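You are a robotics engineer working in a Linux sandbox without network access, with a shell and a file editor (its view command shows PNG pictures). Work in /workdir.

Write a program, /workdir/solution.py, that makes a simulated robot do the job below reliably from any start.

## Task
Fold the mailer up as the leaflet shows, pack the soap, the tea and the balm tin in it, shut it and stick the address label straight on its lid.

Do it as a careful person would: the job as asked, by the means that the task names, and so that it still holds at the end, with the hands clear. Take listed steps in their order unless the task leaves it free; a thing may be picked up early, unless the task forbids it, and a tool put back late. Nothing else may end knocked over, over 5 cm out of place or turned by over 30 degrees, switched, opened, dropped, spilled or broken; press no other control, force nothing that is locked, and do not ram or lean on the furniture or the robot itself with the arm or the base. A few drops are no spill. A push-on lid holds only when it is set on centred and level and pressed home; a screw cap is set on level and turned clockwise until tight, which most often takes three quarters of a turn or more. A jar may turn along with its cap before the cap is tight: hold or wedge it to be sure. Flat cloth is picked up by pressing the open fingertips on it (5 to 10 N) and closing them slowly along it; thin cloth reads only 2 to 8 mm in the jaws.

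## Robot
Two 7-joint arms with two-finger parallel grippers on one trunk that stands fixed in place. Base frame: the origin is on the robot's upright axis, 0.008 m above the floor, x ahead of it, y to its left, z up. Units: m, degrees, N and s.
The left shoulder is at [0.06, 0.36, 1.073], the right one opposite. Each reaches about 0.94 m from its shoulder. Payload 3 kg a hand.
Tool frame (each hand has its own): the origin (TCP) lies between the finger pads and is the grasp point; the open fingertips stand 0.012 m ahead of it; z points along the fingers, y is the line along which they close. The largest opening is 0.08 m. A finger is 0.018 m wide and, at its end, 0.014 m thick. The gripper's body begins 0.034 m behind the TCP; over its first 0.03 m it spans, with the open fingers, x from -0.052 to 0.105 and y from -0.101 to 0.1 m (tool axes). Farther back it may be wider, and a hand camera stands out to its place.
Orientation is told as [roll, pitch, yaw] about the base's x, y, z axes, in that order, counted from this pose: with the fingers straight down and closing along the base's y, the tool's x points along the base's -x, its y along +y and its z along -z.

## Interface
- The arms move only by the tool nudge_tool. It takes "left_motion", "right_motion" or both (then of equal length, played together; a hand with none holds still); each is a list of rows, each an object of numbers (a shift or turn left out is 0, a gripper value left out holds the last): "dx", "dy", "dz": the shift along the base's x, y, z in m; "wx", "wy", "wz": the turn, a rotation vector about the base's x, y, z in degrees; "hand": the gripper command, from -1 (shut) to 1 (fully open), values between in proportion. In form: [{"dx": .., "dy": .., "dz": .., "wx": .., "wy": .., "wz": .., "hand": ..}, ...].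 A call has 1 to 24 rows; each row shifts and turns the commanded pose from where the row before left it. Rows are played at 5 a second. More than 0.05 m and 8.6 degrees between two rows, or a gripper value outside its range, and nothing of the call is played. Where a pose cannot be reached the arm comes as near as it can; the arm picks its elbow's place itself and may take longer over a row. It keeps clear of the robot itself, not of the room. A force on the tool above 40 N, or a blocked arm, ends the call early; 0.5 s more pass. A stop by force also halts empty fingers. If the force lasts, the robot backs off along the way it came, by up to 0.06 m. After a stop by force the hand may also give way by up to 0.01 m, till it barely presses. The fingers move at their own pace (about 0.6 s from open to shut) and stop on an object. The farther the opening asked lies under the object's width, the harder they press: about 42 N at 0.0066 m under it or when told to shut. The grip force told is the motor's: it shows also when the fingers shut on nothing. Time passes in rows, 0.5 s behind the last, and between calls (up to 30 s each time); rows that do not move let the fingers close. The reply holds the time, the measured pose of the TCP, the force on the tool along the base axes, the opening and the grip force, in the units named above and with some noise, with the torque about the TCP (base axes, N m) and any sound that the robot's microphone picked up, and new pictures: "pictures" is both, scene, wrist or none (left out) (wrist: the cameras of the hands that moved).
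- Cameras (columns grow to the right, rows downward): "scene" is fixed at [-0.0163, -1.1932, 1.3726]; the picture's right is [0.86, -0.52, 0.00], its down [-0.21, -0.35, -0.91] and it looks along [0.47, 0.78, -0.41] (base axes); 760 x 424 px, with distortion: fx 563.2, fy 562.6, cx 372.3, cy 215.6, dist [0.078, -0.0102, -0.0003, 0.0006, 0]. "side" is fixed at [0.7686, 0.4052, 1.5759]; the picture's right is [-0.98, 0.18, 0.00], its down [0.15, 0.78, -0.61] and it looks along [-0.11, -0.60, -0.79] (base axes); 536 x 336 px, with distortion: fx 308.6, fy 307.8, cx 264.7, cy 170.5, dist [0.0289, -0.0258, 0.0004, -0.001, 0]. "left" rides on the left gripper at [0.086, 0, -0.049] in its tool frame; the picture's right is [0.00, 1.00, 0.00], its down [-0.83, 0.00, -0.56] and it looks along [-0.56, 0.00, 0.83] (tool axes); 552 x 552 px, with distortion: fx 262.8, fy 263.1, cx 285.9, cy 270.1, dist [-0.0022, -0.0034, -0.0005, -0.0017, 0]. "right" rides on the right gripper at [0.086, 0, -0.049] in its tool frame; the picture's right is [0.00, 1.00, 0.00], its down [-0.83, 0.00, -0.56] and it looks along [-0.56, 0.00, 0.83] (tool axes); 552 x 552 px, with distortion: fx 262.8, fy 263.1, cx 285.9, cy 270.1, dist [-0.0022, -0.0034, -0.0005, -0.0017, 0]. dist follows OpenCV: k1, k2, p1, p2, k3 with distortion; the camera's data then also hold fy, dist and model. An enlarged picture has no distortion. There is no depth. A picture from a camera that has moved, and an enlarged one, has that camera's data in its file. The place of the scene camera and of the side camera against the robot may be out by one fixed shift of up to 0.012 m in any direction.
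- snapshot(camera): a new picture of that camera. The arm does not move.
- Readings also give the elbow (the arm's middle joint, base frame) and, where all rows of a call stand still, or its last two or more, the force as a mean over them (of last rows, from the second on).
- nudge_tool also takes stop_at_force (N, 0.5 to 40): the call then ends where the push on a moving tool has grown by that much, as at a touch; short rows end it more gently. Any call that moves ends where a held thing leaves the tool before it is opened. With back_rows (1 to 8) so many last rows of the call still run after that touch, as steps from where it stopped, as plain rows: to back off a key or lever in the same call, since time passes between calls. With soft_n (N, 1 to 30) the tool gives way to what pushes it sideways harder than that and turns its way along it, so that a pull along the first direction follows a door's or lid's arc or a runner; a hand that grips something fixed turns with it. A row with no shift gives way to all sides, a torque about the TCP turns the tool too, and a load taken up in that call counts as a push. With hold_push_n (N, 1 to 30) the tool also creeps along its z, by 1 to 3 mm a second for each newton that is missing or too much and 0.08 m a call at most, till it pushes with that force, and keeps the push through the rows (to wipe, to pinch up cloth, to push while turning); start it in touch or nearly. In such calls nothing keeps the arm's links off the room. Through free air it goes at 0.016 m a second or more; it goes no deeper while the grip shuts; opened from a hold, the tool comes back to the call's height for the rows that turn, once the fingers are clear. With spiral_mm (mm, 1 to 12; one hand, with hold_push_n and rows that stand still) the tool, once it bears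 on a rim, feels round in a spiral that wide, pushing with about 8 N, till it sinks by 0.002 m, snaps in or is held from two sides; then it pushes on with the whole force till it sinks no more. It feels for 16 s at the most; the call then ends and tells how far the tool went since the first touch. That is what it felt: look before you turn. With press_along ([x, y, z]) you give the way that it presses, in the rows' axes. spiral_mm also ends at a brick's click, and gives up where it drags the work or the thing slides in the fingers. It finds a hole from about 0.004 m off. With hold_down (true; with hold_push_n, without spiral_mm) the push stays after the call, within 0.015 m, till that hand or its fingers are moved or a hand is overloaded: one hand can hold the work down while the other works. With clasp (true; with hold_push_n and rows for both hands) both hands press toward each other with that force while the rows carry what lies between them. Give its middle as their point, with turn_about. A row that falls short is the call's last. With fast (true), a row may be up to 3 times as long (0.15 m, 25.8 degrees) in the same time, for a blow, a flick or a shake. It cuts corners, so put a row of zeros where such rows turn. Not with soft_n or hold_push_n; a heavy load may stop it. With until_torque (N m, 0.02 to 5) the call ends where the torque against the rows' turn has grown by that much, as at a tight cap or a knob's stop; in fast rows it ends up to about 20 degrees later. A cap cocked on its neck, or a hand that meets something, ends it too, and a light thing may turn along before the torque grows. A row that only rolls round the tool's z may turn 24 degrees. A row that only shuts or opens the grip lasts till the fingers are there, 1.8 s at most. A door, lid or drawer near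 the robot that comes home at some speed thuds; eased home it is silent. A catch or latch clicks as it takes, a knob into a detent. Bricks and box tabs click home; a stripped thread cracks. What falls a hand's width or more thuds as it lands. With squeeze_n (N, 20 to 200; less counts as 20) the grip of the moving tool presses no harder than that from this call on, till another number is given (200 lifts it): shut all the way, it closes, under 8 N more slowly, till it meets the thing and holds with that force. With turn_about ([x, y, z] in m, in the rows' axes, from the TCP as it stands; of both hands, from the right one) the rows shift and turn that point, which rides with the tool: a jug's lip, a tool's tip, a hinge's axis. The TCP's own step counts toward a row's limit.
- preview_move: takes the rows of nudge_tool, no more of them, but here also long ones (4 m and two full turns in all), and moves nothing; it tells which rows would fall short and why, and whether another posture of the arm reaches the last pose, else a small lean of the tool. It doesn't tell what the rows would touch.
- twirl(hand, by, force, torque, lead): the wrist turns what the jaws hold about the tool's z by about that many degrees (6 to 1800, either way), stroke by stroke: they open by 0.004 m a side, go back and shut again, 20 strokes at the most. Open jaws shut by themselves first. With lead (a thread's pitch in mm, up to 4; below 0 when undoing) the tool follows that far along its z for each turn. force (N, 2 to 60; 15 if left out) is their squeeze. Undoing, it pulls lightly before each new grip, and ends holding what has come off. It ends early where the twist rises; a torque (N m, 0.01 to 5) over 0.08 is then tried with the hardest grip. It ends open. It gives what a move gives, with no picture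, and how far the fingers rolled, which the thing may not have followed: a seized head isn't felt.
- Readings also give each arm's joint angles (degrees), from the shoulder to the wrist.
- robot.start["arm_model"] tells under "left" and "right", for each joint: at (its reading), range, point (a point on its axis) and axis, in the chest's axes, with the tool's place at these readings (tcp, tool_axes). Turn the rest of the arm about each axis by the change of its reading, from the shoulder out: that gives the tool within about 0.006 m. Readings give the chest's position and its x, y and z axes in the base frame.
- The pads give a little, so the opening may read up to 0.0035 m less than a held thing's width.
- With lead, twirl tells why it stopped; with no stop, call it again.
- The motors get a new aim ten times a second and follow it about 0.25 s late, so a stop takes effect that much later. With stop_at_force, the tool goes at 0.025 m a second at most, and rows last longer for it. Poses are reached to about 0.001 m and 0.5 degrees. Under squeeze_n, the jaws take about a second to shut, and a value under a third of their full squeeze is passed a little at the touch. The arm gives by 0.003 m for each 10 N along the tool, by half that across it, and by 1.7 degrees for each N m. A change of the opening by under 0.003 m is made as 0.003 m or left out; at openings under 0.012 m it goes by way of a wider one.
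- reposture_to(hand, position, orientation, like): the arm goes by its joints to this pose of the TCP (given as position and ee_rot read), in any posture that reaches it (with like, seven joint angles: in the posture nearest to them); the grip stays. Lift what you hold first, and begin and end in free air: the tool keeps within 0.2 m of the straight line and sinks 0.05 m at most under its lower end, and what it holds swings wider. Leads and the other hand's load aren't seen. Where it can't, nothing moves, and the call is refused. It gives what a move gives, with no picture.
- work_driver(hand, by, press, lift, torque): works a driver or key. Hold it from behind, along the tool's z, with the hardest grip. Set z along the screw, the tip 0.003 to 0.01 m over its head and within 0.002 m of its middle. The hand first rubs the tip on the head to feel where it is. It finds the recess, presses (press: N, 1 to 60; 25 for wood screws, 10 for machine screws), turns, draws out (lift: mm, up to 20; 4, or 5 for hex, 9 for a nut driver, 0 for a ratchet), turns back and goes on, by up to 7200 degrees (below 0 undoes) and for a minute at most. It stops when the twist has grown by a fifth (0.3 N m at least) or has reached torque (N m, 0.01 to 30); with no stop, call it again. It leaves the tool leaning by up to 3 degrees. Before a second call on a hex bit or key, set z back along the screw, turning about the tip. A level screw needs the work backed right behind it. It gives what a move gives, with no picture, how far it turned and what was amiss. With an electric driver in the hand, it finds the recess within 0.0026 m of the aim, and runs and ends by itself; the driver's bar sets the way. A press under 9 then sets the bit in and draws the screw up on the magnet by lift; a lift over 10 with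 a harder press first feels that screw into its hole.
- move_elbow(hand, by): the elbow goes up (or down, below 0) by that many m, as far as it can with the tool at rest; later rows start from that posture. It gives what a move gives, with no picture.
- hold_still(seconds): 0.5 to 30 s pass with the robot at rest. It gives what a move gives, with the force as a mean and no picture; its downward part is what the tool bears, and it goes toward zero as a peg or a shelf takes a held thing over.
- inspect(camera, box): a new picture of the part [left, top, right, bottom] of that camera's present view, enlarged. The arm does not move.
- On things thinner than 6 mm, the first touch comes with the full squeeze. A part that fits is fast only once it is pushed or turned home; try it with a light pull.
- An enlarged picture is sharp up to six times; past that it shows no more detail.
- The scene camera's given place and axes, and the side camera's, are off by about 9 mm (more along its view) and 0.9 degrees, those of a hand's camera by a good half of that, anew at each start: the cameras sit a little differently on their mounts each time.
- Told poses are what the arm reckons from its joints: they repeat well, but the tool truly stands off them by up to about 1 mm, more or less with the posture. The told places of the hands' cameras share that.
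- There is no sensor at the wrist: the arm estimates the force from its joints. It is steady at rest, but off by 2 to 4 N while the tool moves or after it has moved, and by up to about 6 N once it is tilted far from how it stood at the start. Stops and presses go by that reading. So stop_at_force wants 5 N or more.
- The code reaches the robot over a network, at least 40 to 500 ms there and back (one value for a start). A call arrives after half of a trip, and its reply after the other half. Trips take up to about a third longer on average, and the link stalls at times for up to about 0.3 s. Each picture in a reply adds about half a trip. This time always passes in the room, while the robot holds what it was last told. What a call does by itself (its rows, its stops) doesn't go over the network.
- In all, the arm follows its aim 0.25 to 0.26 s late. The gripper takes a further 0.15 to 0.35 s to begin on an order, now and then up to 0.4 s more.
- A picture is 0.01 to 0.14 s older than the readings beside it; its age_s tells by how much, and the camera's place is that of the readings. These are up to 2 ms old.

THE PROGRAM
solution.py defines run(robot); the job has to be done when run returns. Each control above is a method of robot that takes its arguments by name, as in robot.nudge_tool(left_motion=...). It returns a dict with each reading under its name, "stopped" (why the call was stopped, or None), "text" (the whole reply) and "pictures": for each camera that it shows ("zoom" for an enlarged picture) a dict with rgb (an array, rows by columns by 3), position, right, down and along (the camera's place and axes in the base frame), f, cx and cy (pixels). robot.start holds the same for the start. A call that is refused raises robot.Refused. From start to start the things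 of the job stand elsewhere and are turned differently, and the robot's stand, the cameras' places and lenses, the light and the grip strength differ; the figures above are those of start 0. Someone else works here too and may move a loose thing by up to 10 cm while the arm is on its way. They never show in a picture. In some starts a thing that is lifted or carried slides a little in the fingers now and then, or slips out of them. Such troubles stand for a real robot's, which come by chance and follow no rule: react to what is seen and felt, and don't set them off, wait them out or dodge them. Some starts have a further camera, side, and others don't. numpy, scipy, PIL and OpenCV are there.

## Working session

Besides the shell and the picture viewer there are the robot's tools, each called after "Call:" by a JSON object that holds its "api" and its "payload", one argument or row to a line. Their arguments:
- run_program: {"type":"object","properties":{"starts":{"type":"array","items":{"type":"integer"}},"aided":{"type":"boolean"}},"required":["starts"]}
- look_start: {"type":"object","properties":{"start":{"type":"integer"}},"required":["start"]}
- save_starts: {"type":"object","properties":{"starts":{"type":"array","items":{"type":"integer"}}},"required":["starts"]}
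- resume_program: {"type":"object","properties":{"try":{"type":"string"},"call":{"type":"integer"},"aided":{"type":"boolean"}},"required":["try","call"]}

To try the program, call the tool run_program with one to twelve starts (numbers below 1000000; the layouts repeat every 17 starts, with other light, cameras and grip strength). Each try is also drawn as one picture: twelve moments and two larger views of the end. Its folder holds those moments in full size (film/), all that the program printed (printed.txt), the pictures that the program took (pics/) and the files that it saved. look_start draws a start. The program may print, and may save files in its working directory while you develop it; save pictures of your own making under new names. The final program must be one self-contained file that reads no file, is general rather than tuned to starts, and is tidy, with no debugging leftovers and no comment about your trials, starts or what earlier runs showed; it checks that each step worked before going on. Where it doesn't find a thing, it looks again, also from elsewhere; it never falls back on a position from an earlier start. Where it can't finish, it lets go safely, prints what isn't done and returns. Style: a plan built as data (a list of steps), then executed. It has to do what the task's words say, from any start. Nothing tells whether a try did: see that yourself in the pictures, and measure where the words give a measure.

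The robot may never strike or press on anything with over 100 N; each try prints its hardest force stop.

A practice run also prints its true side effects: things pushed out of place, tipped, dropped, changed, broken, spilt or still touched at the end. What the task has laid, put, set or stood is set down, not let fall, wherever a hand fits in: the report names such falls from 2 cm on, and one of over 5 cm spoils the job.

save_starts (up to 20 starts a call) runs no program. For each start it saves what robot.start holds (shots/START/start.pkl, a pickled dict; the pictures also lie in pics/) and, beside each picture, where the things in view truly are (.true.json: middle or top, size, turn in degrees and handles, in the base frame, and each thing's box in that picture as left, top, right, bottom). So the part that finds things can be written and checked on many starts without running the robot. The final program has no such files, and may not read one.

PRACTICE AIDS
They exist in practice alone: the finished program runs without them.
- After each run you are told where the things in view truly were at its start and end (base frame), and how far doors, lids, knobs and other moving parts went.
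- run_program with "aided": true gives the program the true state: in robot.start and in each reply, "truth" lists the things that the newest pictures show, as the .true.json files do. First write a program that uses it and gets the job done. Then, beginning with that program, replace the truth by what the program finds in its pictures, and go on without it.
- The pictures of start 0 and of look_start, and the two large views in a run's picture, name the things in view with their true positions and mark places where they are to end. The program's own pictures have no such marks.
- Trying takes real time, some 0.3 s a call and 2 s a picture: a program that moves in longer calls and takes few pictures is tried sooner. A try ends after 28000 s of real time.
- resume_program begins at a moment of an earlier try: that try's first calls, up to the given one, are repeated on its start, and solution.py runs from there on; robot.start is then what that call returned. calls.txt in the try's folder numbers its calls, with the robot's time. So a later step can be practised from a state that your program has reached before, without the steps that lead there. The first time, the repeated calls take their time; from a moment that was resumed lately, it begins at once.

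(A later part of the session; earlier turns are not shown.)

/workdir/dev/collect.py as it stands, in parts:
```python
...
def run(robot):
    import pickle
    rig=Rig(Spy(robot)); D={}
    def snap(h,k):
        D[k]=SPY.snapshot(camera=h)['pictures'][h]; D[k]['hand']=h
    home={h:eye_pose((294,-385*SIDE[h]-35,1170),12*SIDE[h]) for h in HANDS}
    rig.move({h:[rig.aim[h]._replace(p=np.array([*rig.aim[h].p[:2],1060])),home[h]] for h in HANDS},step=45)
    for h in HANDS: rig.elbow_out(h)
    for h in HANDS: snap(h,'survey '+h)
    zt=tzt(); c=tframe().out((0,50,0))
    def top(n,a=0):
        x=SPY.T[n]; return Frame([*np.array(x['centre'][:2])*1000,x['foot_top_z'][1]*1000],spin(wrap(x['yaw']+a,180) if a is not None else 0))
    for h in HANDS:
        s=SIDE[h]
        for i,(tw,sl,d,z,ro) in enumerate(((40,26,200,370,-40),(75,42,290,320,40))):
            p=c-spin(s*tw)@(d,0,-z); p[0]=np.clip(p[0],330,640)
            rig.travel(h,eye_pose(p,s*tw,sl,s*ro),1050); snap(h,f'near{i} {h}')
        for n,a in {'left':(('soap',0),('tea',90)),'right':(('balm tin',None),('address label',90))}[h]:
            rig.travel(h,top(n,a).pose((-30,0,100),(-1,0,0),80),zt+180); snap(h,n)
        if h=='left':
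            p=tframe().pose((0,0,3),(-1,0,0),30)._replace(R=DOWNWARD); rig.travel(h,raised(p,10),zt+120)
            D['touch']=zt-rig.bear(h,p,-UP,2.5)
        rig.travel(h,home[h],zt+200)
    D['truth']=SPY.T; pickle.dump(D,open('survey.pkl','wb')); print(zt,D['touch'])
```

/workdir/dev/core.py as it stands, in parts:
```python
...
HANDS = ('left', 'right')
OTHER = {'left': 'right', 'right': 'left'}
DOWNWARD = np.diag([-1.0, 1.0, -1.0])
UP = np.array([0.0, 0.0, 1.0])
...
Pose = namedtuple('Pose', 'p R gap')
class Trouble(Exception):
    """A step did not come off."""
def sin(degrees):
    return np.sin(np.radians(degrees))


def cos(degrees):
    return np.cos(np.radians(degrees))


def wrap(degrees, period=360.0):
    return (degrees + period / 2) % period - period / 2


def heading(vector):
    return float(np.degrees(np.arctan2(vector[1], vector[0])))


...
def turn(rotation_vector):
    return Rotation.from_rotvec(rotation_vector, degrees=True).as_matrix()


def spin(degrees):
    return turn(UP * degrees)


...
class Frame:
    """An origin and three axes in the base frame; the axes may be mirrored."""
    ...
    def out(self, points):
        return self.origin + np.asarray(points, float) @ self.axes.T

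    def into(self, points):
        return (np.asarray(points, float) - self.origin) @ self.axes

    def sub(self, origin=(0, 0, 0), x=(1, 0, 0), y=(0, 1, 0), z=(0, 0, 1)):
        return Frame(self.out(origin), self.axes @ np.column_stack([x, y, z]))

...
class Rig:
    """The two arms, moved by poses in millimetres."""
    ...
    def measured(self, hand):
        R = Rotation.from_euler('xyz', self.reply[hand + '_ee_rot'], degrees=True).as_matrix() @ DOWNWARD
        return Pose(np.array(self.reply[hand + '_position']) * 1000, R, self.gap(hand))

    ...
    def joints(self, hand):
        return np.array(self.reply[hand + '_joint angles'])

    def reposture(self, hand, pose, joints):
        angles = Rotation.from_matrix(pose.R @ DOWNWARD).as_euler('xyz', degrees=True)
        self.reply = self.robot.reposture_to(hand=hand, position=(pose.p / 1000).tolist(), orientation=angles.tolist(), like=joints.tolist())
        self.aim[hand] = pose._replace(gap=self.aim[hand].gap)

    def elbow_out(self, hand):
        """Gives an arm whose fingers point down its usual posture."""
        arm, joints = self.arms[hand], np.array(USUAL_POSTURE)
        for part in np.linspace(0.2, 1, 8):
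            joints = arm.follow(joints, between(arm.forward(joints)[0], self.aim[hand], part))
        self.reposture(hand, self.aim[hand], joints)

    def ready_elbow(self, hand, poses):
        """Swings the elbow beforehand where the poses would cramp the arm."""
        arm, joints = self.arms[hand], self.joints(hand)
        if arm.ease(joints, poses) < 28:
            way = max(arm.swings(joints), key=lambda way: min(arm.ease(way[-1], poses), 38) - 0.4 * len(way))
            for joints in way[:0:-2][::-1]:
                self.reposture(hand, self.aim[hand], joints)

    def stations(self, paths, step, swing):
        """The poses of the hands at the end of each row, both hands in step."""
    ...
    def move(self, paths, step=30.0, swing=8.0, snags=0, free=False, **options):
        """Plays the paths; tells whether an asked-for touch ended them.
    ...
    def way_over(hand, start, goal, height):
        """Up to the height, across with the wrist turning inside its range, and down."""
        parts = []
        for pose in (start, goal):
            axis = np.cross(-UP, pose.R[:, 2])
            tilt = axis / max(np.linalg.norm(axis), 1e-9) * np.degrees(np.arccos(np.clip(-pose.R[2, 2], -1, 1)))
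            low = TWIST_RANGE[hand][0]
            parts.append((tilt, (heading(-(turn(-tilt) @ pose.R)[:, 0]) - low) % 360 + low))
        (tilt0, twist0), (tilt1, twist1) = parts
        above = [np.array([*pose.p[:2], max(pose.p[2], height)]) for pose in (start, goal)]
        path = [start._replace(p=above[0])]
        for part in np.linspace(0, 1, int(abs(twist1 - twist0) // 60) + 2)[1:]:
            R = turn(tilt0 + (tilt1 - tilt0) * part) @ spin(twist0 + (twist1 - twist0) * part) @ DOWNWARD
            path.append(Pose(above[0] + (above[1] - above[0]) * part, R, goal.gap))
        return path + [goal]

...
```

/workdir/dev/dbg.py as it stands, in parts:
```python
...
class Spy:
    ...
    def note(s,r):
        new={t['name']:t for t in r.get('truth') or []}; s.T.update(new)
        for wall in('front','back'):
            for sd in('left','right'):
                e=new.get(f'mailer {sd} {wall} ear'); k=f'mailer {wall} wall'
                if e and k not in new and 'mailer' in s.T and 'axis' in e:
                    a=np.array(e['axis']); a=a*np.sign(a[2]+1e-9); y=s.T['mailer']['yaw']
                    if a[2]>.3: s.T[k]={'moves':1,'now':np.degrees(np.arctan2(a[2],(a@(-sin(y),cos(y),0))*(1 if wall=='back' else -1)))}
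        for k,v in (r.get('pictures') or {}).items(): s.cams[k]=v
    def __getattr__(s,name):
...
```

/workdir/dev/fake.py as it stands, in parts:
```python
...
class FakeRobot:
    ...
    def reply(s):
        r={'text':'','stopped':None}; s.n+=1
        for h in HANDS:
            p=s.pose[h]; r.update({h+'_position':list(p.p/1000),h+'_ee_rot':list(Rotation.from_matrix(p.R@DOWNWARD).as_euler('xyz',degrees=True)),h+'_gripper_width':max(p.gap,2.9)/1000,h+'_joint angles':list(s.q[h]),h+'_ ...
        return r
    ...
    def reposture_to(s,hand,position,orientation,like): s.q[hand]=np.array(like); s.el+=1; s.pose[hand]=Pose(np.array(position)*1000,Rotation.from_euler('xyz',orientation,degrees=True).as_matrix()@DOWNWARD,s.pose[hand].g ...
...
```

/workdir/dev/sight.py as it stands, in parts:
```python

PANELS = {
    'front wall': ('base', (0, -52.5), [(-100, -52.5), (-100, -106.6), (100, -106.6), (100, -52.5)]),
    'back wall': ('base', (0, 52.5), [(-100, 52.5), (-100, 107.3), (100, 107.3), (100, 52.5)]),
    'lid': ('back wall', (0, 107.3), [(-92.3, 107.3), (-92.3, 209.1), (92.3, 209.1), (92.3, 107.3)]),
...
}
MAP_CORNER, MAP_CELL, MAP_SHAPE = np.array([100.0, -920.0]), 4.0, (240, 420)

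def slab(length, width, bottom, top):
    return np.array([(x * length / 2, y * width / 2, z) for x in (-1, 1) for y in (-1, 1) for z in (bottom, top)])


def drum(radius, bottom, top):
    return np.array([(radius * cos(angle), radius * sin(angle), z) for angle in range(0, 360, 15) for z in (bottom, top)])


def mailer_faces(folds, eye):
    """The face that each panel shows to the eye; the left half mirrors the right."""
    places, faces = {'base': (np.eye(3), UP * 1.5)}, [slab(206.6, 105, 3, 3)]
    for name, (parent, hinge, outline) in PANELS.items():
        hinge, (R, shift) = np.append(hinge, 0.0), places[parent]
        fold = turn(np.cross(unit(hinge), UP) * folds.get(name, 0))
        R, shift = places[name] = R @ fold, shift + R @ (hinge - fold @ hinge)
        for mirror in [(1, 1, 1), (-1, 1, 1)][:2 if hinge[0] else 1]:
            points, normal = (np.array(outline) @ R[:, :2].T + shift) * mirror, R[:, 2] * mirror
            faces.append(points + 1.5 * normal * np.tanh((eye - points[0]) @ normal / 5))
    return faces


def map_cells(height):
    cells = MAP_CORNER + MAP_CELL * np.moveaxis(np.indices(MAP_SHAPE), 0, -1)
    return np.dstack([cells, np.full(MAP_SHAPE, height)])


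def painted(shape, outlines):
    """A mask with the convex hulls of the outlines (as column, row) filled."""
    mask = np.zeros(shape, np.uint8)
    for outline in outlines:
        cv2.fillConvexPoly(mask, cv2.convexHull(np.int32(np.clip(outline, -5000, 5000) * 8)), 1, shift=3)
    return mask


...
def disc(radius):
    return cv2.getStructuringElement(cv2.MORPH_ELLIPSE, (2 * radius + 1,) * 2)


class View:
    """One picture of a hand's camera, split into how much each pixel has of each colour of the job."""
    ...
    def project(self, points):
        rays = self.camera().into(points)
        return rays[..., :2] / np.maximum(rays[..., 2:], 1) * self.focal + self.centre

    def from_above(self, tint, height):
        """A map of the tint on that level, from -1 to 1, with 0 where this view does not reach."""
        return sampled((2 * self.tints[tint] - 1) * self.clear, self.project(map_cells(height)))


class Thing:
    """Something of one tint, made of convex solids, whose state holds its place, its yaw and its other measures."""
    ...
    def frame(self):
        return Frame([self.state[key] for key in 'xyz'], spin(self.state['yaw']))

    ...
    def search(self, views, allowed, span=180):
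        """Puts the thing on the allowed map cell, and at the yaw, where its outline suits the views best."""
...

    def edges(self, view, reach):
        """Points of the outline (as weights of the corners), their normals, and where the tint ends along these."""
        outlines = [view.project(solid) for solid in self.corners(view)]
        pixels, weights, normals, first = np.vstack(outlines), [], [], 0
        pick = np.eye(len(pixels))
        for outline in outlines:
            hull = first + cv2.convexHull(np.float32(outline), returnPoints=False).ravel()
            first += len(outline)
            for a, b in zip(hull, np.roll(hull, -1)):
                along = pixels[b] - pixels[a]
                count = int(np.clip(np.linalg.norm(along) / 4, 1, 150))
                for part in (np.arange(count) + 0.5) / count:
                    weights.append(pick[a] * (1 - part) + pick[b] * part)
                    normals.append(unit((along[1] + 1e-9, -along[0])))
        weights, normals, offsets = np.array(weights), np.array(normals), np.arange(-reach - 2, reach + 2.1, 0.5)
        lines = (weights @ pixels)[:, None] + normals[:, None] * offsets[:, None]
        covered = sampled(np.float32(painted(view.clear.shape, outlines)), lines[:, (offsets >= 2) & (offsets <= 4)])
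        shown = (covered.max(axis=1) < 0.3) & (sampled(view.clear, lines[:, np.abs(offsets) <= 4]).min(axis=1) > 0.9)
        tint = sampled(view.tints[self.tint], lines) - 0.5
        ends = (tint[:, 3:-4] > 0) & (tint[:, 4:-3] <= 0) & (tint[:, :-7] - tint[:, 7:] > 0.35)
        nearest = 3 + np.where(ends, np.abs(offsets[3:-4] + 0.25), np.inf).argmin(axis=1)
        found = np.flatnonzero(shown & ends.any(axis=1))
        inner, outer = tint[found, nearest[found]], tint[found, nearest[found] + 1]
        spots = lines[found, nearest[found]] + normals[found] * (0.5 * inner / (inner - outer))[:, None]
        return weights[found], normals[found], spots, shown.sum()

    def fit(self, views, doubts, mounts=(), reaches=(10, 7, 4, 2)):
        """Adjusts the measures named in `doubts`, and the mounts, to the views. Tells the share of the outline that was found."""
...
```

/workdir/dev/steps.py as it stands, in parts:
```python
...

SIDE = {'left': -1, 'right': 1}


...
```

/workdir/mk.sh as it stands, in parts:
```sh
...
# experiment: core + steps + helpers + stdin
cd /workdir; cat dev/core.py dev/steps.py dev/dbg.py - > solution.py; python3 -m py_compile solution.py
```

```bash
cd /workdir && cut -c1-150 runs/052_start15/printed.txt; echo; for r in 058 062 063; do echo "== $r"; cut -c1-130 runs/${r}_start15/printed.txt; done; for r in 060 061 062; do echo "== $r"; sed -n '/^def run/,$p' runs/${r}_start15/solution.py | cut -c1-200; done
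```

```text
gap 2.9 20.9
braced: B=71 F=85 LBe=-5 Lid=-18 RBe=-5 |-1,3 0 t0|-0,0,2|2,-5,17
7
at ear:  |-1,3 0 t0|-1,1,3|1,-6,16
60 f-/LFe -1x5: LFe=55 |0,4 -1 t0|-2,0,0|1,-5,16
in: LFe=172 |-2,-1 2 t0|-2,7,0|3,-6,16
rest: LFe=91 |-1,2 0 t0|-0,0,1|2,-4,15
at ear: LW=-2 |-1,3 0 t0|-1,2,2|1,-4,15
60 f-/LBe -1x37: LBe=44 |0,4 -1 t0|-11,4,8|2,-3,15
in: LBe=158 |2,4 -1 t0|-2,-1,0|3,-4,14
rest: LBe=81 |2,4 -1 t0|-1,1,1|3,-3,14
left: B=59 F=70 |0,2 0 t0|0,2,1|-1,-2,1
gap 2.9 20.7
at ear: F=85 |1,-0 0 t0|-2,-2,15|0,-0,2
60 f+/RFe -1x10: RFe=57 |0,1 0 t0|-2,-1,14|3,-1,1
in: RFe=172 |1,-1 -1 t0|-3,-2,15|1,3,-1
rest: RFe=89 |1,-0 -1 t0|-2,-1,15|-0,-0,-1
at ear: RW=-2 |1,-0 0 t0|-2,-1,15|0,0,1
60 f+/RBe -1x44: RBe=35 |-1,2 1 t0|-3,-1,15|8,-1,10
in: RBe=170 |-1,2 1 t0|-4,-2,16|-0,-2,0
rest: RBe=88 |-1,1 1 t0|-4,-2,15|-1,0,-1
33
lifted: B=57 F=54 |-1,-1 0 t12|0,1,0|0,-0,-0
under:  |-4,0 1 t11|-6,-1,1|9,2,-1
down: F=85 RI=4 RO=2 RT=4 |-3,1 0 t0|-11,-5,15|9,2,0
up: RBe=92 RFe=100 RI=13 RO=91 RT=17 |-1,2 0 t0|-6,-2,14|3,0,0
rest: RFe=89 RI=0 RO=31 RT=2 |-1,2 0 t0|-6,-1,14|-1,-1,1
40
end: B=57 F=84 LBe=81 LFe=91 LW=-1 Lid=-18 RBe=92 RFe=89 RO=31 RT=2 RW=-2 Tk=1 |-1,2 0 t0|-6,-1,14|-1,-1,1

== 058
pulled: B=84 F=84 LBe=81 LFe=91 RBe=90 RFe=89 RO=27 RT=2 RW=-2 |1,-0 0 t0|-1,-0,10|-1,-1,0
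raised: B=72 RBe=88 RO=32 |1,-0 0 t0|-1,0,10|-1,0,-1
gap 2.9 20.6
14
braced: B=71 F=90 LBe=81 LFe=91 Lid=-18 RBe=87 RFe=89 RO=33 RT=2 RW=-2 |-1,2 0 t0|-2,-0,-0|1,-4,13
0 :  |-1,2 0 t0|-0,0,1|1,-4,12
1 dark/LBe 0:  |-1,2 0 t0|-0,0,0|1,-3,11
2 dark/LBe -1:  |-1,2 0 t0|-2,-0,1|1,-3,11
3 dark/LBe -1: B=77 |-1,2 0 t0|-1,2,2|1,-3,12
4 dark/LBe -1: B=81 |-1,2 0 t0|-1,2,2|1,-3,12
5 f+/LO 2 f-/base 1 body/LFe 2 dark/LBe -1: B=87 |-1,2 0 t0|-0,3,4|1,-2,11
2.9: LBe=76 |-1,2 0 t0|-5,2,4|1,-2,11
left go: B=87 F=90 LBe=76 LFe=90 Lid=-18 RBe=87 RFe=89 RO=32 RT=2 RW=-2 |1,2 0 t0|-1,2,3|1,-1,-1
24
== 062
2.9 f+/table 3 f+/base 3 f+/LFe -0x177 f+/LO 0 f-/table 3 f-/base 0 f-/LFe 0 f-/LO 0 body/LFe 2 dark/LBe -1x4 dark/LW -1 wrist/Lid
left go:  |0,0 0 t0|-3,1,4|0,1,-1
5
over 60.1 1.0 RO=90.4 RT=99.5 RI=27.3 18: LBe=85 RBe=90 RI=27 RO=90 RT=100 |1,-0 -1 t0|-2,1,5|-1,-1,4
down 28.1 1.2 RO=90.2 RT=99.0 RI=58.0 7: RI=58 |1,-0 -1 t0|0,1,4|-1,1,2
9 21.8 21.0 RO=88.9 RT=96.5 RI=63.8 7: RI=64 RT=96 |1,-0 -1 t0|-2,0,6|3,0,-1
15 18.3 20.8 RO=88.8 RT=82.2 RI=84.6 15: RI=85 RT=82 |0,0 -1 t0|-2,1,6|-2,0,1
20 17.6 20.9 RO=89.3 RT=71.9 RI=101.4 21: RI=101 RT=72 |1,-0 -1 t0|-1,1,5|-5,-1,5
10 14.3 21.3 RO=89.3 RT=71.7 RI=101.8 11: LBe=87 |1,-0 0 t0|1,1,5|-2,-0,4
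4 12.6 21.2 RO=89.4 RT=71.3 RI=102.8 7: RI=103 |1,-0 0 t0|1,1,4|1,-2,4
0 9.2 21.3 RO=89.8 RT=75.8 RI=104.4 5: B=87 RT=76 |1,-0 0 t0|1,2,4|0,-2,4
h10 9.2 21.1 RO=89.8 RT=75.9 RI=104.4 4:  |1,-0 0 t0|1,2,4|2,-6,16
  >>17 heard: click, click
h6 9.4 20.7 RO=90.1 RT=80.5 RI=99.9 4: RI=100 RT=80 |1,-0 0 t0|1,3,4|3,-10,23
17
end 40.5 0.0 RO=89.5 RT=80.7 RI=98.4 33: RI=98 |1,-1 -1 t0|-1,0,6|-1,-2,0
20
== 063
free: B=88 F=89 LBe=81 LFe=78 LW=-1 RBe=89 RFe=90 RI=98 RO=90 RT=81 RW=-1 |0,0 0 t0|-0,1,-1|-1,-2,0
gap 2.9 20.9
taken: F=86 Lid=-18 |1,0 0 t2|0,2,-0|0,-1,2
lifted: B=96 LO=-4 |1,-1 0 t8|-1,1,3|-0,-2,-2
under: LI=-2 LO=-7 LT=-2 |2,-1 0 t9|-4,0,2|1,-1,-1
down: B=88 F=88 LI=2 LO=4 LT=3 RT=83 |2,2 0 t0|-5,-0,2|6,-5,13
up: LI=8 LO=90 LT=22 RI=96 |2,2 0 t0|-3,0,2|5,-4,12
rest: LI=0 LO=27 LT=8 |1,2 0 t0|-1,1,2|4,-3,13
13
over 60.2 1.3 LO=90.4 LT=99.2 LI=28.6 48: LBe=90 LFe=90 LI=29 LO=90 LT=99 |-1,-1 0 t0|3,1,5|3,-1,12
down 28.4 0.9 LO=90.1 LT=99.0 LI=57.3 34: LI=57 |-2,-1 0 t0|-0,0,3|3,-1,13
9 22.3 20.6 LO=88.9 LT=96.4 LI=64.0 36: LI=64 LT=96 |-1,-1 0 t0|-4,1,0|3,-1,12
15 18.8 20.6 LO=88.8 LT=83.2 LI=83.1 44: LI=83 LT=83 |-1,-1 0 t0|-3,1,1|4,-1,12
20 18.2 21.1 LO=89.2 LT=73.1 LI=99.2 52: LI=99 LT=73 |-1,-1 1 t0|2,2,4|3,-1,11
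10 14.7 20.7 LO=89.2 LT=72.9 LI=99.6 39:  |-1,-1 0 t0|-0,1,4|2,-0,11
4 12.5 21.0 LO=89.5 LT=70.7 LI=103.9 35: LI=104 LT=71 |-1,-1 0 t0|-1,1,6|2,-1,12
0 9.2 20.7 LO=90.0 LT=75.3 LI=105.0 32: LT=75 |-1,-1 0 t0|-1,1,3|3,-0,11
h10 9.4 20.4 LO=90.1 LT=75.5 LI=104.8 32:  |-1,-1 0 t0|-3,-5,15|3,1,10
  >>25 heard: click, click
h6 9.4 21.1 LO=90.4 LT=80.1 LI=100.3 32: LI=100 LT=80 |-1,-1 0 t0|-5,-7,22|3,1,10
25
end 40.5 0.2 LO=89.6 LT=80.3 LI=98.9 66:  |-2,-1 0 t0|-1,1,0|2,1,11
28
end: B=89 F=89 LBe=90 LFe=90 LI=99 LO=90 LT=80 LW=-1 Lid=-19 RBe=89 RFe=89 RI=96 RO=90 RT=84 RW=-1 |0,-1 0 t0|0,2,-2|0,-0,-1
33
== 060
def run(robot):
    rig=Rig(Spy(robot)); ZT[0]=731.6
    M=tframe(); hand='right'; side=1
    rig.aim['left']=raised(rig.aim['left'],-2)._replace(gap=0)
    rig.move({'left':raised(rig.aim['left'],-3)}); rep('press '+near(rig.measured('left'),M),M,True)
    S = M.sub((side * 103.3, 0, 1.5), (side, 0, 0), (0, 1, 0))
    def shove(out, height, gap=20, lean=20):
        return S.pose((out, -8, height), (0, -1, 0), gap, leaning(lean, -8), (0, -gap / 2 - 14, TIP), (1, 0, 0))
    def straddle(out, height, gap, lean):
        return S.pose((out, -8, height), (0, -1, 0), gap, leaning(lean, -8), (0, -gap / 2, TIP), (1, 0, 0))
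    rig.travel(hand, shove(125, 45), M.origin[2] + 110)
    rig.move({hand: [shove(100 * cos(a), 100 * sin(a)) for a in range(30, 91, 10)]})
    rep('up', M)
    rig.move({hand: [shove(-40 * sin(a), 58 + 40 * cos(a), 60) for a in (0, 20, 40, 60, 80)] + [straddle(*q) for q in ((-38, 60, 60, 20), (-38, 47, 60, 20), (-34, 35, 60, 15))]}, step=8)
    rep('over', M)
    stepwise(rig, hand, [straddle(*q) for q in ((-34, 35, 38, 15), (-26, 26, 30, 10), (-16, 22, 20, 8), (-10, 22, 14, 6), (-4, 22, 0, 5))], M)
    print(SPY.n,rig.gap(hand),apart(rig.measured('left'),rig.measured('right')))
    rig.grip(hand, 0); rep(rig.gap(hand),M)
    rig.grip(hand, 40)
    rep('open', M)
    rig.move({hand: raised(rig.aim[hand], 70)}); rep('end',M,True)
    shot('w', cam=hand)
== 061
def run(robot):
    rig=Rig(Spy(robot)); ZT[0]=731.6
    M=tframe(); hand='right'; side=1
    for h in HANDS: rig.aim[h]=rig.aim[h]._replace(gap=0)
    S = M.sub((side * 103.3, 0, 1.5), (side, 0, 0), (0, 1, 0))
    def st(t): rep(f"{t} {rig.gap(hand):.1f} {rig.reply['right_finger_force']} {fine('RO','RT','RI')}",M)
    def outer(out,height,gap,lean,ask=None):
        return S.pose((1.5+out, -8, height), (0, -1, 0), gap if ask is None else ask, leaning(lean, -8), (0, gap / 2, TIP), (1, 0, 0))
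    for _ in range(3):
        rig.reply = rig.robot.hold_still(seconds=4); st('wait')
    shot('s',M=M,c=(90,0,10),half=70)
    for l in (12,18):
        rig.move({hand:outer(0,20,rig.gap(hand),l,0)},swing=2); st(f'lean{l}')
    for l in (12,6):
        rig.move({hand:outer(0,20,rig.gap(hand),l,0)},swing=2); st(f'lean{l}')
    print(SPY.n);shot('s',M=M,c=(90,0,10),half=70)
    rig.grip(hand, 40)
    st('open')
    rig.move({hand: raised(rig.aim[hand], 70)}); rep('end',M,True)
    shot('w', cam=hand)
== 062
def run(robot):
    rig=Rig(Spy(robot)); ZT[0]=731.6
    M=tframe(); rig.aim['right']=raised(rig.aim['right'],-5)._replace(gap=0)
    rig.travel('left',corner_hold(M,-1,72,40,-12),ZT[0]+100)
    rig.move({'left':[corner_hold(M,-1,a,40,p) for a,p in ((72,5),(80,5),(85,5),(90,5))]},step=4)
    rig.grip('left',0); rep(f"{rig.gap('left')} "+near(rig.measured('left'),M),M,True)
    rig.grip('right',30); rig.move({'right':drawn_back(rig.aim['right'],70)}); rep('left go',M); print(SPY.n)
    roll_side(rig,tframe(),'right'); print(SPY.n)
    shot('w', cam='right'); shot('s',M=M,c=(90,0,30),half=120,cam='side')
```

```bash
cd /workdir && cp dev/steps.py dev/steps_old.py && cp dev/dbg.py dev/dbg_old.py && python3 - <<'E'
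s=open('dev/core.py').read()
s=s.replace("""        self.reply = self.robot.reposture_to(hand=hand, position=(pose.p / 1000).tolist(), orientation=angles.tolist(), like=joints.tolist())
        self.aim[hand] = pose._replace(gap=self.aim[hand].gap)
""","""        try:
            self.reply = self.robot.reposture_to(hand=hand, position=(pose.p / 1000).tolist(), orientation=angles.tolist(),
                                                 like=joints.tolist())
        except self.robot.Refused:
            return False
        if self.reply['stopped']:
            self.aim[hand] = self.measured(hand)._replace(gap=pose.gap)
        return not self.reply['stopped']
""").replace("""    def reposture(self, hand, pose, joints):
""","""    def reposture(self, hand, joints):
        pose = self.aim[hand]
""").replace("""            for joints in way[:0:-2][::-1]:
                self.reposture(hand, self.aim[hand], joints)
""","""            for joints in way[:0:-2][::-1]:
                if not self.reposture(hand, joints):
                    break
""").replace("self.reposture(hand, self.aim[hand], joints)","self.reposture(hand, joints)")
s+='''
    def travel_both(self, goals, height):
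        ways = {hand: self.way_over(hand, self.aim[hand], goal, height) for hand, goal in goals.items()}
        self.move(ways, step=40, free=True)
'''
s=s.replace("for part in np.linspace(0, 1, int(abs(twist1 - twist0) // 60) + 2)[1:]:","for part in (1 / 3, 2 / 3, 1):")
open('dev/core.py','w').write(s)

s=open('dev/sight.py').read()
a=s.index("PANELS = {"); b=s.index("MAP_CORNER,")
s=s[:a]+'''# The flat blank, with u to its right and v towards its lid from the middle of its base.
# For each panel: the panel that it hangs on, a point on that crease, and its corners at u > 0.
MIDDLE_PANELS = {
    'front wall': ('base', (0, -52.5), [(100, -52.5), (100, -106.4)]),
    'back wall': ('base', (0, 52.5), [(100, 52.5), (100, 107.3)]),
    'lid': ('back wall', (0, 107.3), [(92.3, 107.3), (92.3, 209.1)]),
    'tuck flap': ('lid', (0, 209.1), [(87, 209.1), (87, 238), (81, 250), (72, 255.4), (62, 257)]),
}
SIDE_PANELS = {
    'front ear': ('front wall', (100, 0), [(100, -55), (147.3, -56), (147.3, -89), (122, -103), (100, -104)]),
    'back ear': ('back wall', (100, 0), [(100, 55), (147.3, 56), (147.3, 89), (122, 103), (100, 104)]),
    'wing': ('lid', (92.3, 0), [(92.3, 108), (108, 116), (120, 127), (137, 152), (137, 185), (92.3, 201.5)]),
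    'outer wall': ('base', (103.3, 0), [(103.3, -52.5), (158.3, -52.5), (158.3, 52.5), (103.3, 52.5)]),
    'wall top': ('{} outer wall', (158.3, 0), [(158.3, -49.5), (165.1, -49), (165.1, 49), (158.3, 49.5)]),
    'inner wall': ('{} wall top', (165.1, 0), [(165.1, -48.7), (216.7, -45.8), (216.7, 45.8), (165.1, 48.7)]),
}
PANELS = {name: (parent, np.append(crease, 0.0), np.vstack([corners, np.multiply(corners, (-1, 1))]))
          for name, (parent, crease, corners) in MIDDLE_PANELS.items()}
PANELS.update({f'{hand} {name}': (parent.format(hand), np.append(crease, 0.0) * side, np.multiply(corners, (side, 1)))
               for hand, side in SIDE.items() for name, (parent, crease, corners) in SIDE_PANELS.items()})
'''+s[b:]
a=s.index("def mailer_faces"); b=s.index("def map_cells")
s=s[:a]+'''def tipped(frame, angle):
    """The mailer's frame when its front is lifted and its back crease stays on the table."""
    return frame.sub((0, 52.5, 0), y=(0, cos(angle), -sin(angle)), z=(0, sin(angle), cos(angle))).sub((0, -52.5, 0))


def mailer_faces(folds, eye):
    """The face that each panel shows to the eye."""
    base = tipped(Frame(UP * 1.5, np.eye(3)), folds['base'])
    places, faces = {'base': base}, [base.out(slab(206.6, 105, 1.5, 1.5)[::2])]
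    for name, (parent, crease, corners) in PANELS.items():
        fold = turn(np.sign([crease[1], -crease[0], 0]) * folds[name])
        place = places[name] = places[parent].sub(crease - fold @ crease, *fold.T)
        faces.append(place.out(np.insert(corners, 2, 1.5 * np.tanh(place.into(eye)[2] / 5), axis=1)))
    return faces


'''+s[b:]
s=s.replace('''    def edges(self, view, reach):''','''    def gauge(self, views, name, values):
        """Sets one measure to the value that suits the views best; where they cannot tell, it stays as it is."""
        start, scores = self.state[name], []
        for self.state[name] in values:
            outlines = [painted(view.clear.shape, map(view.project, self.corners(view))) for view in views]
            scores.append(sum(((2 * view.tints[self.tint] - 1) * view.clear)[inside > 0].sum() for view, inside in zip(views, outlines)))
        self.state[name] = float(values[np.argmax(scores - 2.0 * np.abs(values - start))])

    def edges(self, view, reach):''')
open('dev/sight.py','w').write(s)
s=open('dev/core.py').read()
s=s.replace("DOWNWARD = ","SIDE = {'left': -1, 'right': 1}\nDOWNWARD = ",1); open('dev/core.py','w').write(s)
E
cat > dev/bench.py <<'E'


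Good = namedtuple('Good', 'tint solid width place lean')
GOODS = {'soap': Good('yellow', slab(75, 49, 2, 21), 50, -49, 8),
         'tea': Good('blue', slab(75, 42, 0, 22), 42, 53, -8),
         'balm tin': Good('red', drum(24, 13, 21), 48, 4, 0)}
LABEL_HEIGHT = 75

# The room that each stage of the work takes round the mailer, as discs (u, v, radius): high up, and close to the table.
FLAT_ROOM = [(0, -150, 125), (-100, -150, 110), (160, 0, 85), (0, 150, 150), (0, 300, 125)]
FLAT_FLOOR = [(0, -160, 55), (-100, -160, 50), (0, 290, 80), (0, 52, 225)]
BOX_ROOM = [(side * u, v, radius) for side in (-1, 1) for u, v, radius in ((270, -25, 95), (150, -30, 120), (60, 90, 100), (190, 90, 75))]
BOX_FLOOR = [(side * u, v, radius) for side in (-1, 1) for u, v, radius in ((165, 60, 60), (165, -60, 60), (240, -15, 45), (300, -15, 45))]
TURNING_ROOM = [(0, 0, 250)]


def eye_pose(place, target, slant, roll=0.0):
    """The open hand with its camera on the place, turned towards the target and `slant` degrees off straight down."""
    place = np.array([np.clip(place[0], 320, 640), *place[1:]])
    R = spin(heading(target - place)) @ turn((0, 34 - slant, 0)) @ DOWNWARD @ turn(np.array([sin(34), 0, -cos(34)]) * roll)
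    return Pose(place - R @ (86, 0, -49), R, 80)


def apart(points, point):
    return np.linalg.norm(np.asarray(points)[..., :2] - np.asarray(point)[..., :2], axis=-1)


def lack(have, need):
    return np.maximum(need - have, 0)


def cheapest(cells, cost):
    return cells[np.unravel_index(cost.argmin(), cost.shape)]


class Bench:
    """What is known of the table and the things on it, and the looks that tell it."""

    def __init__(self, rig):
        self.rig, self.mounts = rig, {hand: np.zeros(6) for hand in HANDS}
        self.mailer = Thing('green', mailer_faces, 3, z=740.0, **dict.fromkeys(['base', *PANELS], 0.0))
        self.things = {name: Thing(good.tint, lambda *_, good=good: [good.solid], 20, 180 if good.lean else 1) for name, good in GOODS.items()}
        self.things['label'] = Thing('white', lambda *_: [slab(85, 60, LABEL_HEIGHT, LABEL_HEIGHT)[::2]], LABEL_HEIGHT, 180)
        self.loose, self.packed = {'base'}, []
        self.table = self.cells = self.inland = self.clearance = self.turning_spot = self.flat_spot = self.box_spot = None

    @property
    def height(self):
        return self.mailer.state['z']

    def view(self, hand):
        return View(self.rig.robot.snapshot(camera=hand)['pictures'][hand], self.mounts[hand])

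    def watch(self, target, back=150, aside=290, above=310, slant=40, roll=0):
        """Takes both hands clear, to either side of the target, and looks at it."""
        target = np.array([*target[:2], self.height])
        self.rig.travel_both({hand: eye_pose(target + (-back, -side * aside, above), target, slant, side * roll)
                              for hand, side in SIDE.items()}, self.height + 130)
        return [self.view(hand) for hand in HANDS]

    def overview(self):
        places = {hand: np.array([320, -30 - 350 * side, 1170]) for hand, side in SIDE.items()}
        self.rig.travel_both({hand: eye_pose(place, place + (400, 80 * SIDE[hand], 0), 34) for hand, place in places.items()}, self.height + 260)
        return [self.view(hand) for hand in HANDS]

    def close_views(self):
        middle = self.mailer.frame.out((0, 50, 0))
        return self.watch(middle, 170, 200, 380, 26, -45) + self.watch(middle, 30, 310, 320, 44)

    def find_table(self, views):
        """The table's frame lies on its front edge, with x pointing inland."""
        self.cells = map_cells(self.height)
        wood = np.sign(sum(np.maximum(view.from_above('wood', self.height), view.from_above('green', self.height)) for view in views))
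        ahead, best = (self.cells[..., 0] < 720) & (np.abs(self.cells[..., 1] + 120) < 450), (-np.inf,)
        for yaw in np.arange(-20, 20.1, 0.5):
            beyond = np.histogram((self.cells @ spin(yaw))[ahead, 0], range(0, 900, 2), weights=wood[ahead])[0][::-1].cumsum()[::-1]
            best = max(best, (beyond.max(), 2.0 * beyond.argmax() / cos(yaw), yaw))
        edge = Thing('wood', lambda *_: [slab(100, 800, -25, 0) + (50, -120, 0)], 0, x=best[1], z=self.height, yaw=best[2])
        edge.fit(views, {'x': 10, 'yaw': 2})
        self.table = edge.frame
        depth, across, _ = np.moveaxis(self.table.into(self.cells), -1, 0)
        band = (depth > 20) & (depth < 250)
        sums = np.histogram(across[band], range(-1000, 801, 4), weights=wood[band] - 0.1)[0].cumsum()
        right_end, left_end = -1000 + 4 * sums[:200].argmin(), 4 * sums[250:].argmax()
        self.inland = np.min([depth, across - right_end, left_end - across, 560 - depth], axis=0)

    def find_obstacles(self, views):
        """Whatever shows as bare wood in no view, and is none of the job's things, stands in the way."""
        bare = np.max([view.from_above('wood', self.height) for view in views], axis=0) > 0.2
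        known = [solid for thing in (self.mailer, *map(self.things.get, GOODS)) for solid in thing.corners(views[0])]
        known = cv2.dilate(painted(MAP_SHAPE, [(solid[:, :2] - MAP_CORNER)[:, ::-1] / MAP_CELL for solid in known]), disc(4))
        feeder = self.things['label'].frame.out(slab(145, 120, 0, 0) + (30, 0, 0))
        blocked = cv2.morphologyEx(np.uint8(~bare & (known == 0) & (self.inland > 10)), cv2.MORPH_OPEN, disc(4))
        blocked |= painted(MAP_SHAPE, [(feeder[:, :2] - MAP_CORNER)[:, ::-1] / MAP_CELL])
        self.clearance = MAP_CELL * (cv2.distanceTransform(1 - blocked, cv2.DIST_L2, 5) - cv2.distanceTransform(blocked, cv2.DIST_L2, 5))

    def crowding(self, places, yaw, room):
        """By how many millimetres, in all, the discs of the room would run into obstacles."""
        total = 0
        for u, v, radius in room:
            index = np.int32(np.clip(((places + spin(yaw) @ (u, v, 0))[..., :2] - MAP_CORNER) / MAP_CELL + 0.5, 0, np.subtract(MAP_SHAPE, 1)))
            total = total + lack(self.clearance[index[..., 0], index[..., 1]], radius)
        return total

    def choose_spots(self):
        """Where the blank is turned, where it lies across the table's edge for its first folds, and where the box is finished."""
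        cells, yaw, depth = self.cells, self.table.yaw, self.table.into(self.cells)[..., 0]
        cost = 6 * self.crowding(cells, yaw - 90, BOX_ROOM) + 9 * lack(self.inland, 85) + apart(cells, (560, 0))
        self.box_spot = Frame(cheapest(cells, cost), spin(yaw - 90))
        cost = 6 * self.crowding(cells, yaw, TURNING_ROOM) + 2 * lack(depth, 190) + 9 * lack(self.inland, 110) + apart(cells, self.box_spot.origin)
        self.turning_spot = Frame(cheapest(cells, cost), spin(yaw))
        cost = 6 * self.crowding(cells, yaw, FLAT_ROOM) + 50 * lack(2, np.abs(depth - 78)) + np.abs(cells[..., 1] + 70)
        self.flat_spot = Frame(cheapest(cells, cost), spin(yaw))

    def intrusion(self, places):
        """By how many millimetres a good on these places would lie in the way of the folding."""
        way = np.linspace(self.mailer.frame.out((0, 50, 0)), self.turning_spot.origin, 6)
        discs = [(middle, 238) for middle in way] + [(middle, 222) for middle in np.linspace(way[-1], self.flat_spot.out((0, 50, 0)), 4)]
        discs += [(spot.out((u, v, 0)), radius) for spot, floor in ((self.flat_spot, FLAT_FLOOR), (self.box_spot, BOX_FLOOR)) for u, v, radius in floor]
        return np.max([lack(np.abs(self.box_spot.into(places)[..., 0]), 255), *(lack(apart(places, middle), radius + 45) for middle, radius in discs)], axis=0)

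    def parking_place(self, name, hand):
        cells, reach = self.cells, apart(self.cells, self.rig.arms[hand].points[0])
        faults = self.intrusion(cells) + 2 * lack(self.inland, 55) + lack(reach, 330) + lack(720, reach)
        faults += self.crowding(cells, self.table.yaw, [(0, 0, 65), (0, 85, 35), (0, -85, 35), (-90, 0, 35)])
        faults += sum(lack(apart(cells, self.things[other].frame.origin), 100) for other in GOODS if other != name)
        return cheapest(cells, 20 * faults + apart(cells, self.things[name].frame.origin))

    def settle(self, name, views, radius):
        """Looks for a thing in the views, within the radius of where it was; tells whether it is there."""
        thing = self.things[name]
        before = dict(thing.state)
        thing.search(views, (self.inland > 0) & (apart(self.cells, thing.frame.origin) < radius))
        found = thing.fit(views, {'x': 10, 'y': 10, 'yaw': 8}) > 0.45
        thing.state = {**thing.state, 'yaw': wrap(thing.state['yaw'], 180)} if found else before
        return found

    def find(self, name, views):
        """Finds a thing in the views, or else from other places."""
        for attempt in range(3):
            if self.settle(name, views, np.inf):
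                return
            views = self.overview() + self.watch((600, (1 - attempt) * 200 - 100), 200, 240, 400, 34)
        raise Trouble(f'the {name} is nowhere to be seen')

    def look(self, folds=None):
        """Takes the hands clear and finds the mailer again. The folds must lie in their (lowest, usual, highest) range."""
        folds, mailer = folds or {}, self.mailer
        mailer.state.update({name: usual for name, (_, usual, _) in folds.items()})
        self.loose |= set(folds)
        expected = dict(mailer.state)
        for attempt in range(4):
            middle = mailer.frame.out((0, 50 * cos(mailer.state['back wall']), 0))
            views = self.watch(middle) if attempt < 2 else self.overview() + self.watch(middle, 60, 280, 380, 36)
            for searching in (False, True):
                if searching:
                    mailer.state.update(expected)
                    mailer.search(views, (self.inland > 0) & (apart(self.cells, mailer.frame.origin) < 200 * (1 + attempt)), 60 * (1 + attempt))
                for name in folds:
                    mailer.gauge(views, name, expected[name] + np.arange(-102, 31, 6).clip(min(-expected[name], -30)))
                share = mailer.fit(views, {'x': 15, 'y': 15, 'yaw': 6, **dict.fromkeys(sorted(self.loose), 4)})
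                if share > 0.6:
                    amiss = [name for name, (lowest, _, highest) in folds.items() if not lowest <= mailer.state[name] <= highest]
                    if amiss:
                        raise Trouble(', '.join(f'the {name} stands at {mailer.state[name]:.0f} degrees' for name in amiss))
                    return mailer.frame
        raise Trouble('the mailer is not to be made out')
E
cat > dev/off.py <<'E'
import sys,pickle,glob,json,time
exec(''.join(open(f'/workdir/dev/{n}.py').read() for n in('core','sight','bench')))
np.set_printoptions(precision=1,suppress=True,linewidth=200)
def overlay(pic,view,things,k=1):
    im=cv2.resize(np.ascontiguousarray(pic['rgb'][...,::-1]),None,fx=k,fy=k)
    for t in things:
        for s in t.corners(view): cv2.polylines(im,[cv2.convexHull(np.int32(((view.project(s)+.5)*k-.5).clip(-5000,5000)*8))],True,(255,0,255),1,cv2.LINE_AA,3)
    return im
def grid(ims,n,f='/tmp/m.png'):
    ims=ims+[ims[0]*0]*(-len(ims)%n); cv2.imwrite(f,np.vstack([np.hstack(ims[i:i+n]) for i in range(0,len(ims),n)]))
def plan_map(b):
    im=np.zeros((*MAP_SHAPE,3),np.uint8); im[b.inland>0]=(110,160,200); im[(b.inland>0)&(b.intrusion(b.cells)>0)]=(90,120,150); im[b.clearance<0]=(40,40,40)
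    def draw(S,c,t=1):
        for s in S: cv2.polylines(im,[cv2.convexHull(np.int32((s[:,:2]-MAP_CORNER)[:,::-1]/MAP_CELL))],True,c,t)
    F=mailer_faces(b.mailer.state,UP*500)
    draw([b.mailer.frame.out(f) for f in F],(0,160,0)); draw([b.flat_spot.out(f) for f in F],(255,255,255)); draw([b.box_spot.out(F[0])],(255,0,255))
    for n,c in zip(GOODS,((0,255,255),(255,0,0),(0,0,255))):
        t=b.things[n]; draw([t.frame.out(GOODS[n].solid)],c)
        if b.intrusion(t.frame.origin)>0:
            p=b.parking_place(n,'left' if t.state['y']>-100 else 'right'); t.state.update(x=p[0],y=p[1],yaw=b.table.yaw); draw([t.frame.out(GOODS[n].solid)],c,2)
    return np.ascontiguousarray(im[::-1,::-1])
E
cat > /tmp/o.py <<'E'
exec(open('/workdir/dev/off.py').read())
O=[];P=[]
for f in sorted(glob.glob('/workdir/runs/*/survey.pkl')):
    D=pickle.load(open(f,'rb')); T=D['truth']
    class R: start=pickle.load(open('/workdir/shots/0/start.pkl','rb'))
    b=Bench(Rig(R)); mounts=b.mounts
    K=[k for k in D if k[:4] in('surv','near')]; V=[View(D[k],mounts[D[k]['hand']]) for k in K]
    m=b.mailer; t=time.time()
    m.search(V[:2],True); m.fit(V[:2],dict(x=30,y=30,z=15,yaw=10))
    print(m.fit(V,dict(x=30,y=30,z=15,yaw=10),list(mounts.values()),(10,7,4,2,2)),m.frame.origin,m.frame.yaw,D['touch'])
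    m.state['z']=D['touch']
    print(m.fit(V,dict(x=30,y=30,yaw=10),list(mounts.values())),m.frame.origin,m.frame.yaw,mounts,T['mailer']['centre'])
    b.find_table(V); print('table',b.table.origin,b.table.yaw)
    for n,th in b.things.items():
        th.state['z']=b.height; ok=b.settle(n,V,np.inf); tn=n if n in T else 'address label'; x=T[tn]
        print(n,ok,round(th.fit(V,{'x':.01}),2),th.frame.origin[:2]-np.array(x['centre'][:2])*1000,round(wrap(th.state['yaw']-x['yaw'],90),1),end=' | ')
        v=View(D[tn],mounts[D[tn]['hand']]); ok=b.settle(n,[v],160)
        print(ok,round(th.fit([v],{'x':.01}),2),th.frame.origin[:2]-np.array(x['centre'][:2])*1000,round(wrap(th.state['yaw']-x['yaw'],90),1)); O.append(overlay(D[tn],v,[th])[170:380,180:390])
    b.find_obstacles(V); b.choose_spots(); print(b.box_spot.origin,b.turning_spot.origin,b.flat_spot.origin,time.time()-t); P.append(plan_map(b))
cv2.imwrite('/tmp/m.png',np.vstack([np.hstack(P),np.hstack(O[:4]),np.hstack(O[4:])]))
E
python3 /tmp/o.py
```

```text
0.9763421292083713 [ 575.4 -229.4  747.8] 82.97252192833258 749.6
0.9681818181818181 [ 575.2 -229.5  749.6] 82.94395010555604 {'left': array([ 3.3, -0. , -2.2, -0.1, -0.3,  0.2]), 'right': array([-6.3,  1. ,  1.2,  0.5, -0.2,  0.4])} [0.576, -0.23, 0.751]
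table [377.7   0.  749.6] -4.23772238127143
soap True 0.75 [ 1.  -0.3] -0.5 | True 0.78 [1.4 0.8] 0.0
tea True 0.97 [ 0.2 -0.7] 0.0 | True 0.96 [0.4 2.1] -0.1
balm tin True 1.0 [0.6 0.8] -24.1 | True 1.0 [-0.3 -0.6] -24.2
label True 0.93 [-1.4  1.3] 0.7 | True 1.0 [-0.4 -0.7] 0.1
[560.    0.  749.6] [568.    0.  749.6] [452.  -72.  749.6] 3.601972818374634
0.9710703953712633 [730.  -52.6 740.3] 115.19766739485341 740.7
0.9653846153846154 [730.  -52.6 740.7] 115.20318917888657 {'left': array([-4.8, -4.3,  2.1, -0. , -0.4,  0. ]), 'right': array([ 5.3,  1.7, -3.8, -0.2,  0. ,  0.5])} [0.73, -0.053, 0.743]
table [417.    0.  740.7] 0.07186698246932614
soap True 0.74 [ 1.4 -1.1] -0.3 | True 0.73 [ 1.9 -1.8] 0.1
tea True 0.87 [ 0.4 -0.5] 0.5 | True 0.79 [1.2 1.2] 0.3
balm tin True 0.89 [1.2 1.3] -41.8 | True 1.0 [ 1.1 -0.4] -42.5
label True 0.8 [1.1 1.7] -0.3 | True 0.99 [1.5 1.5] -0.4
[556.    4.  740.7] [600.  -36.  740.7] [496.  -72.  740.7] 3.488600015640259
```

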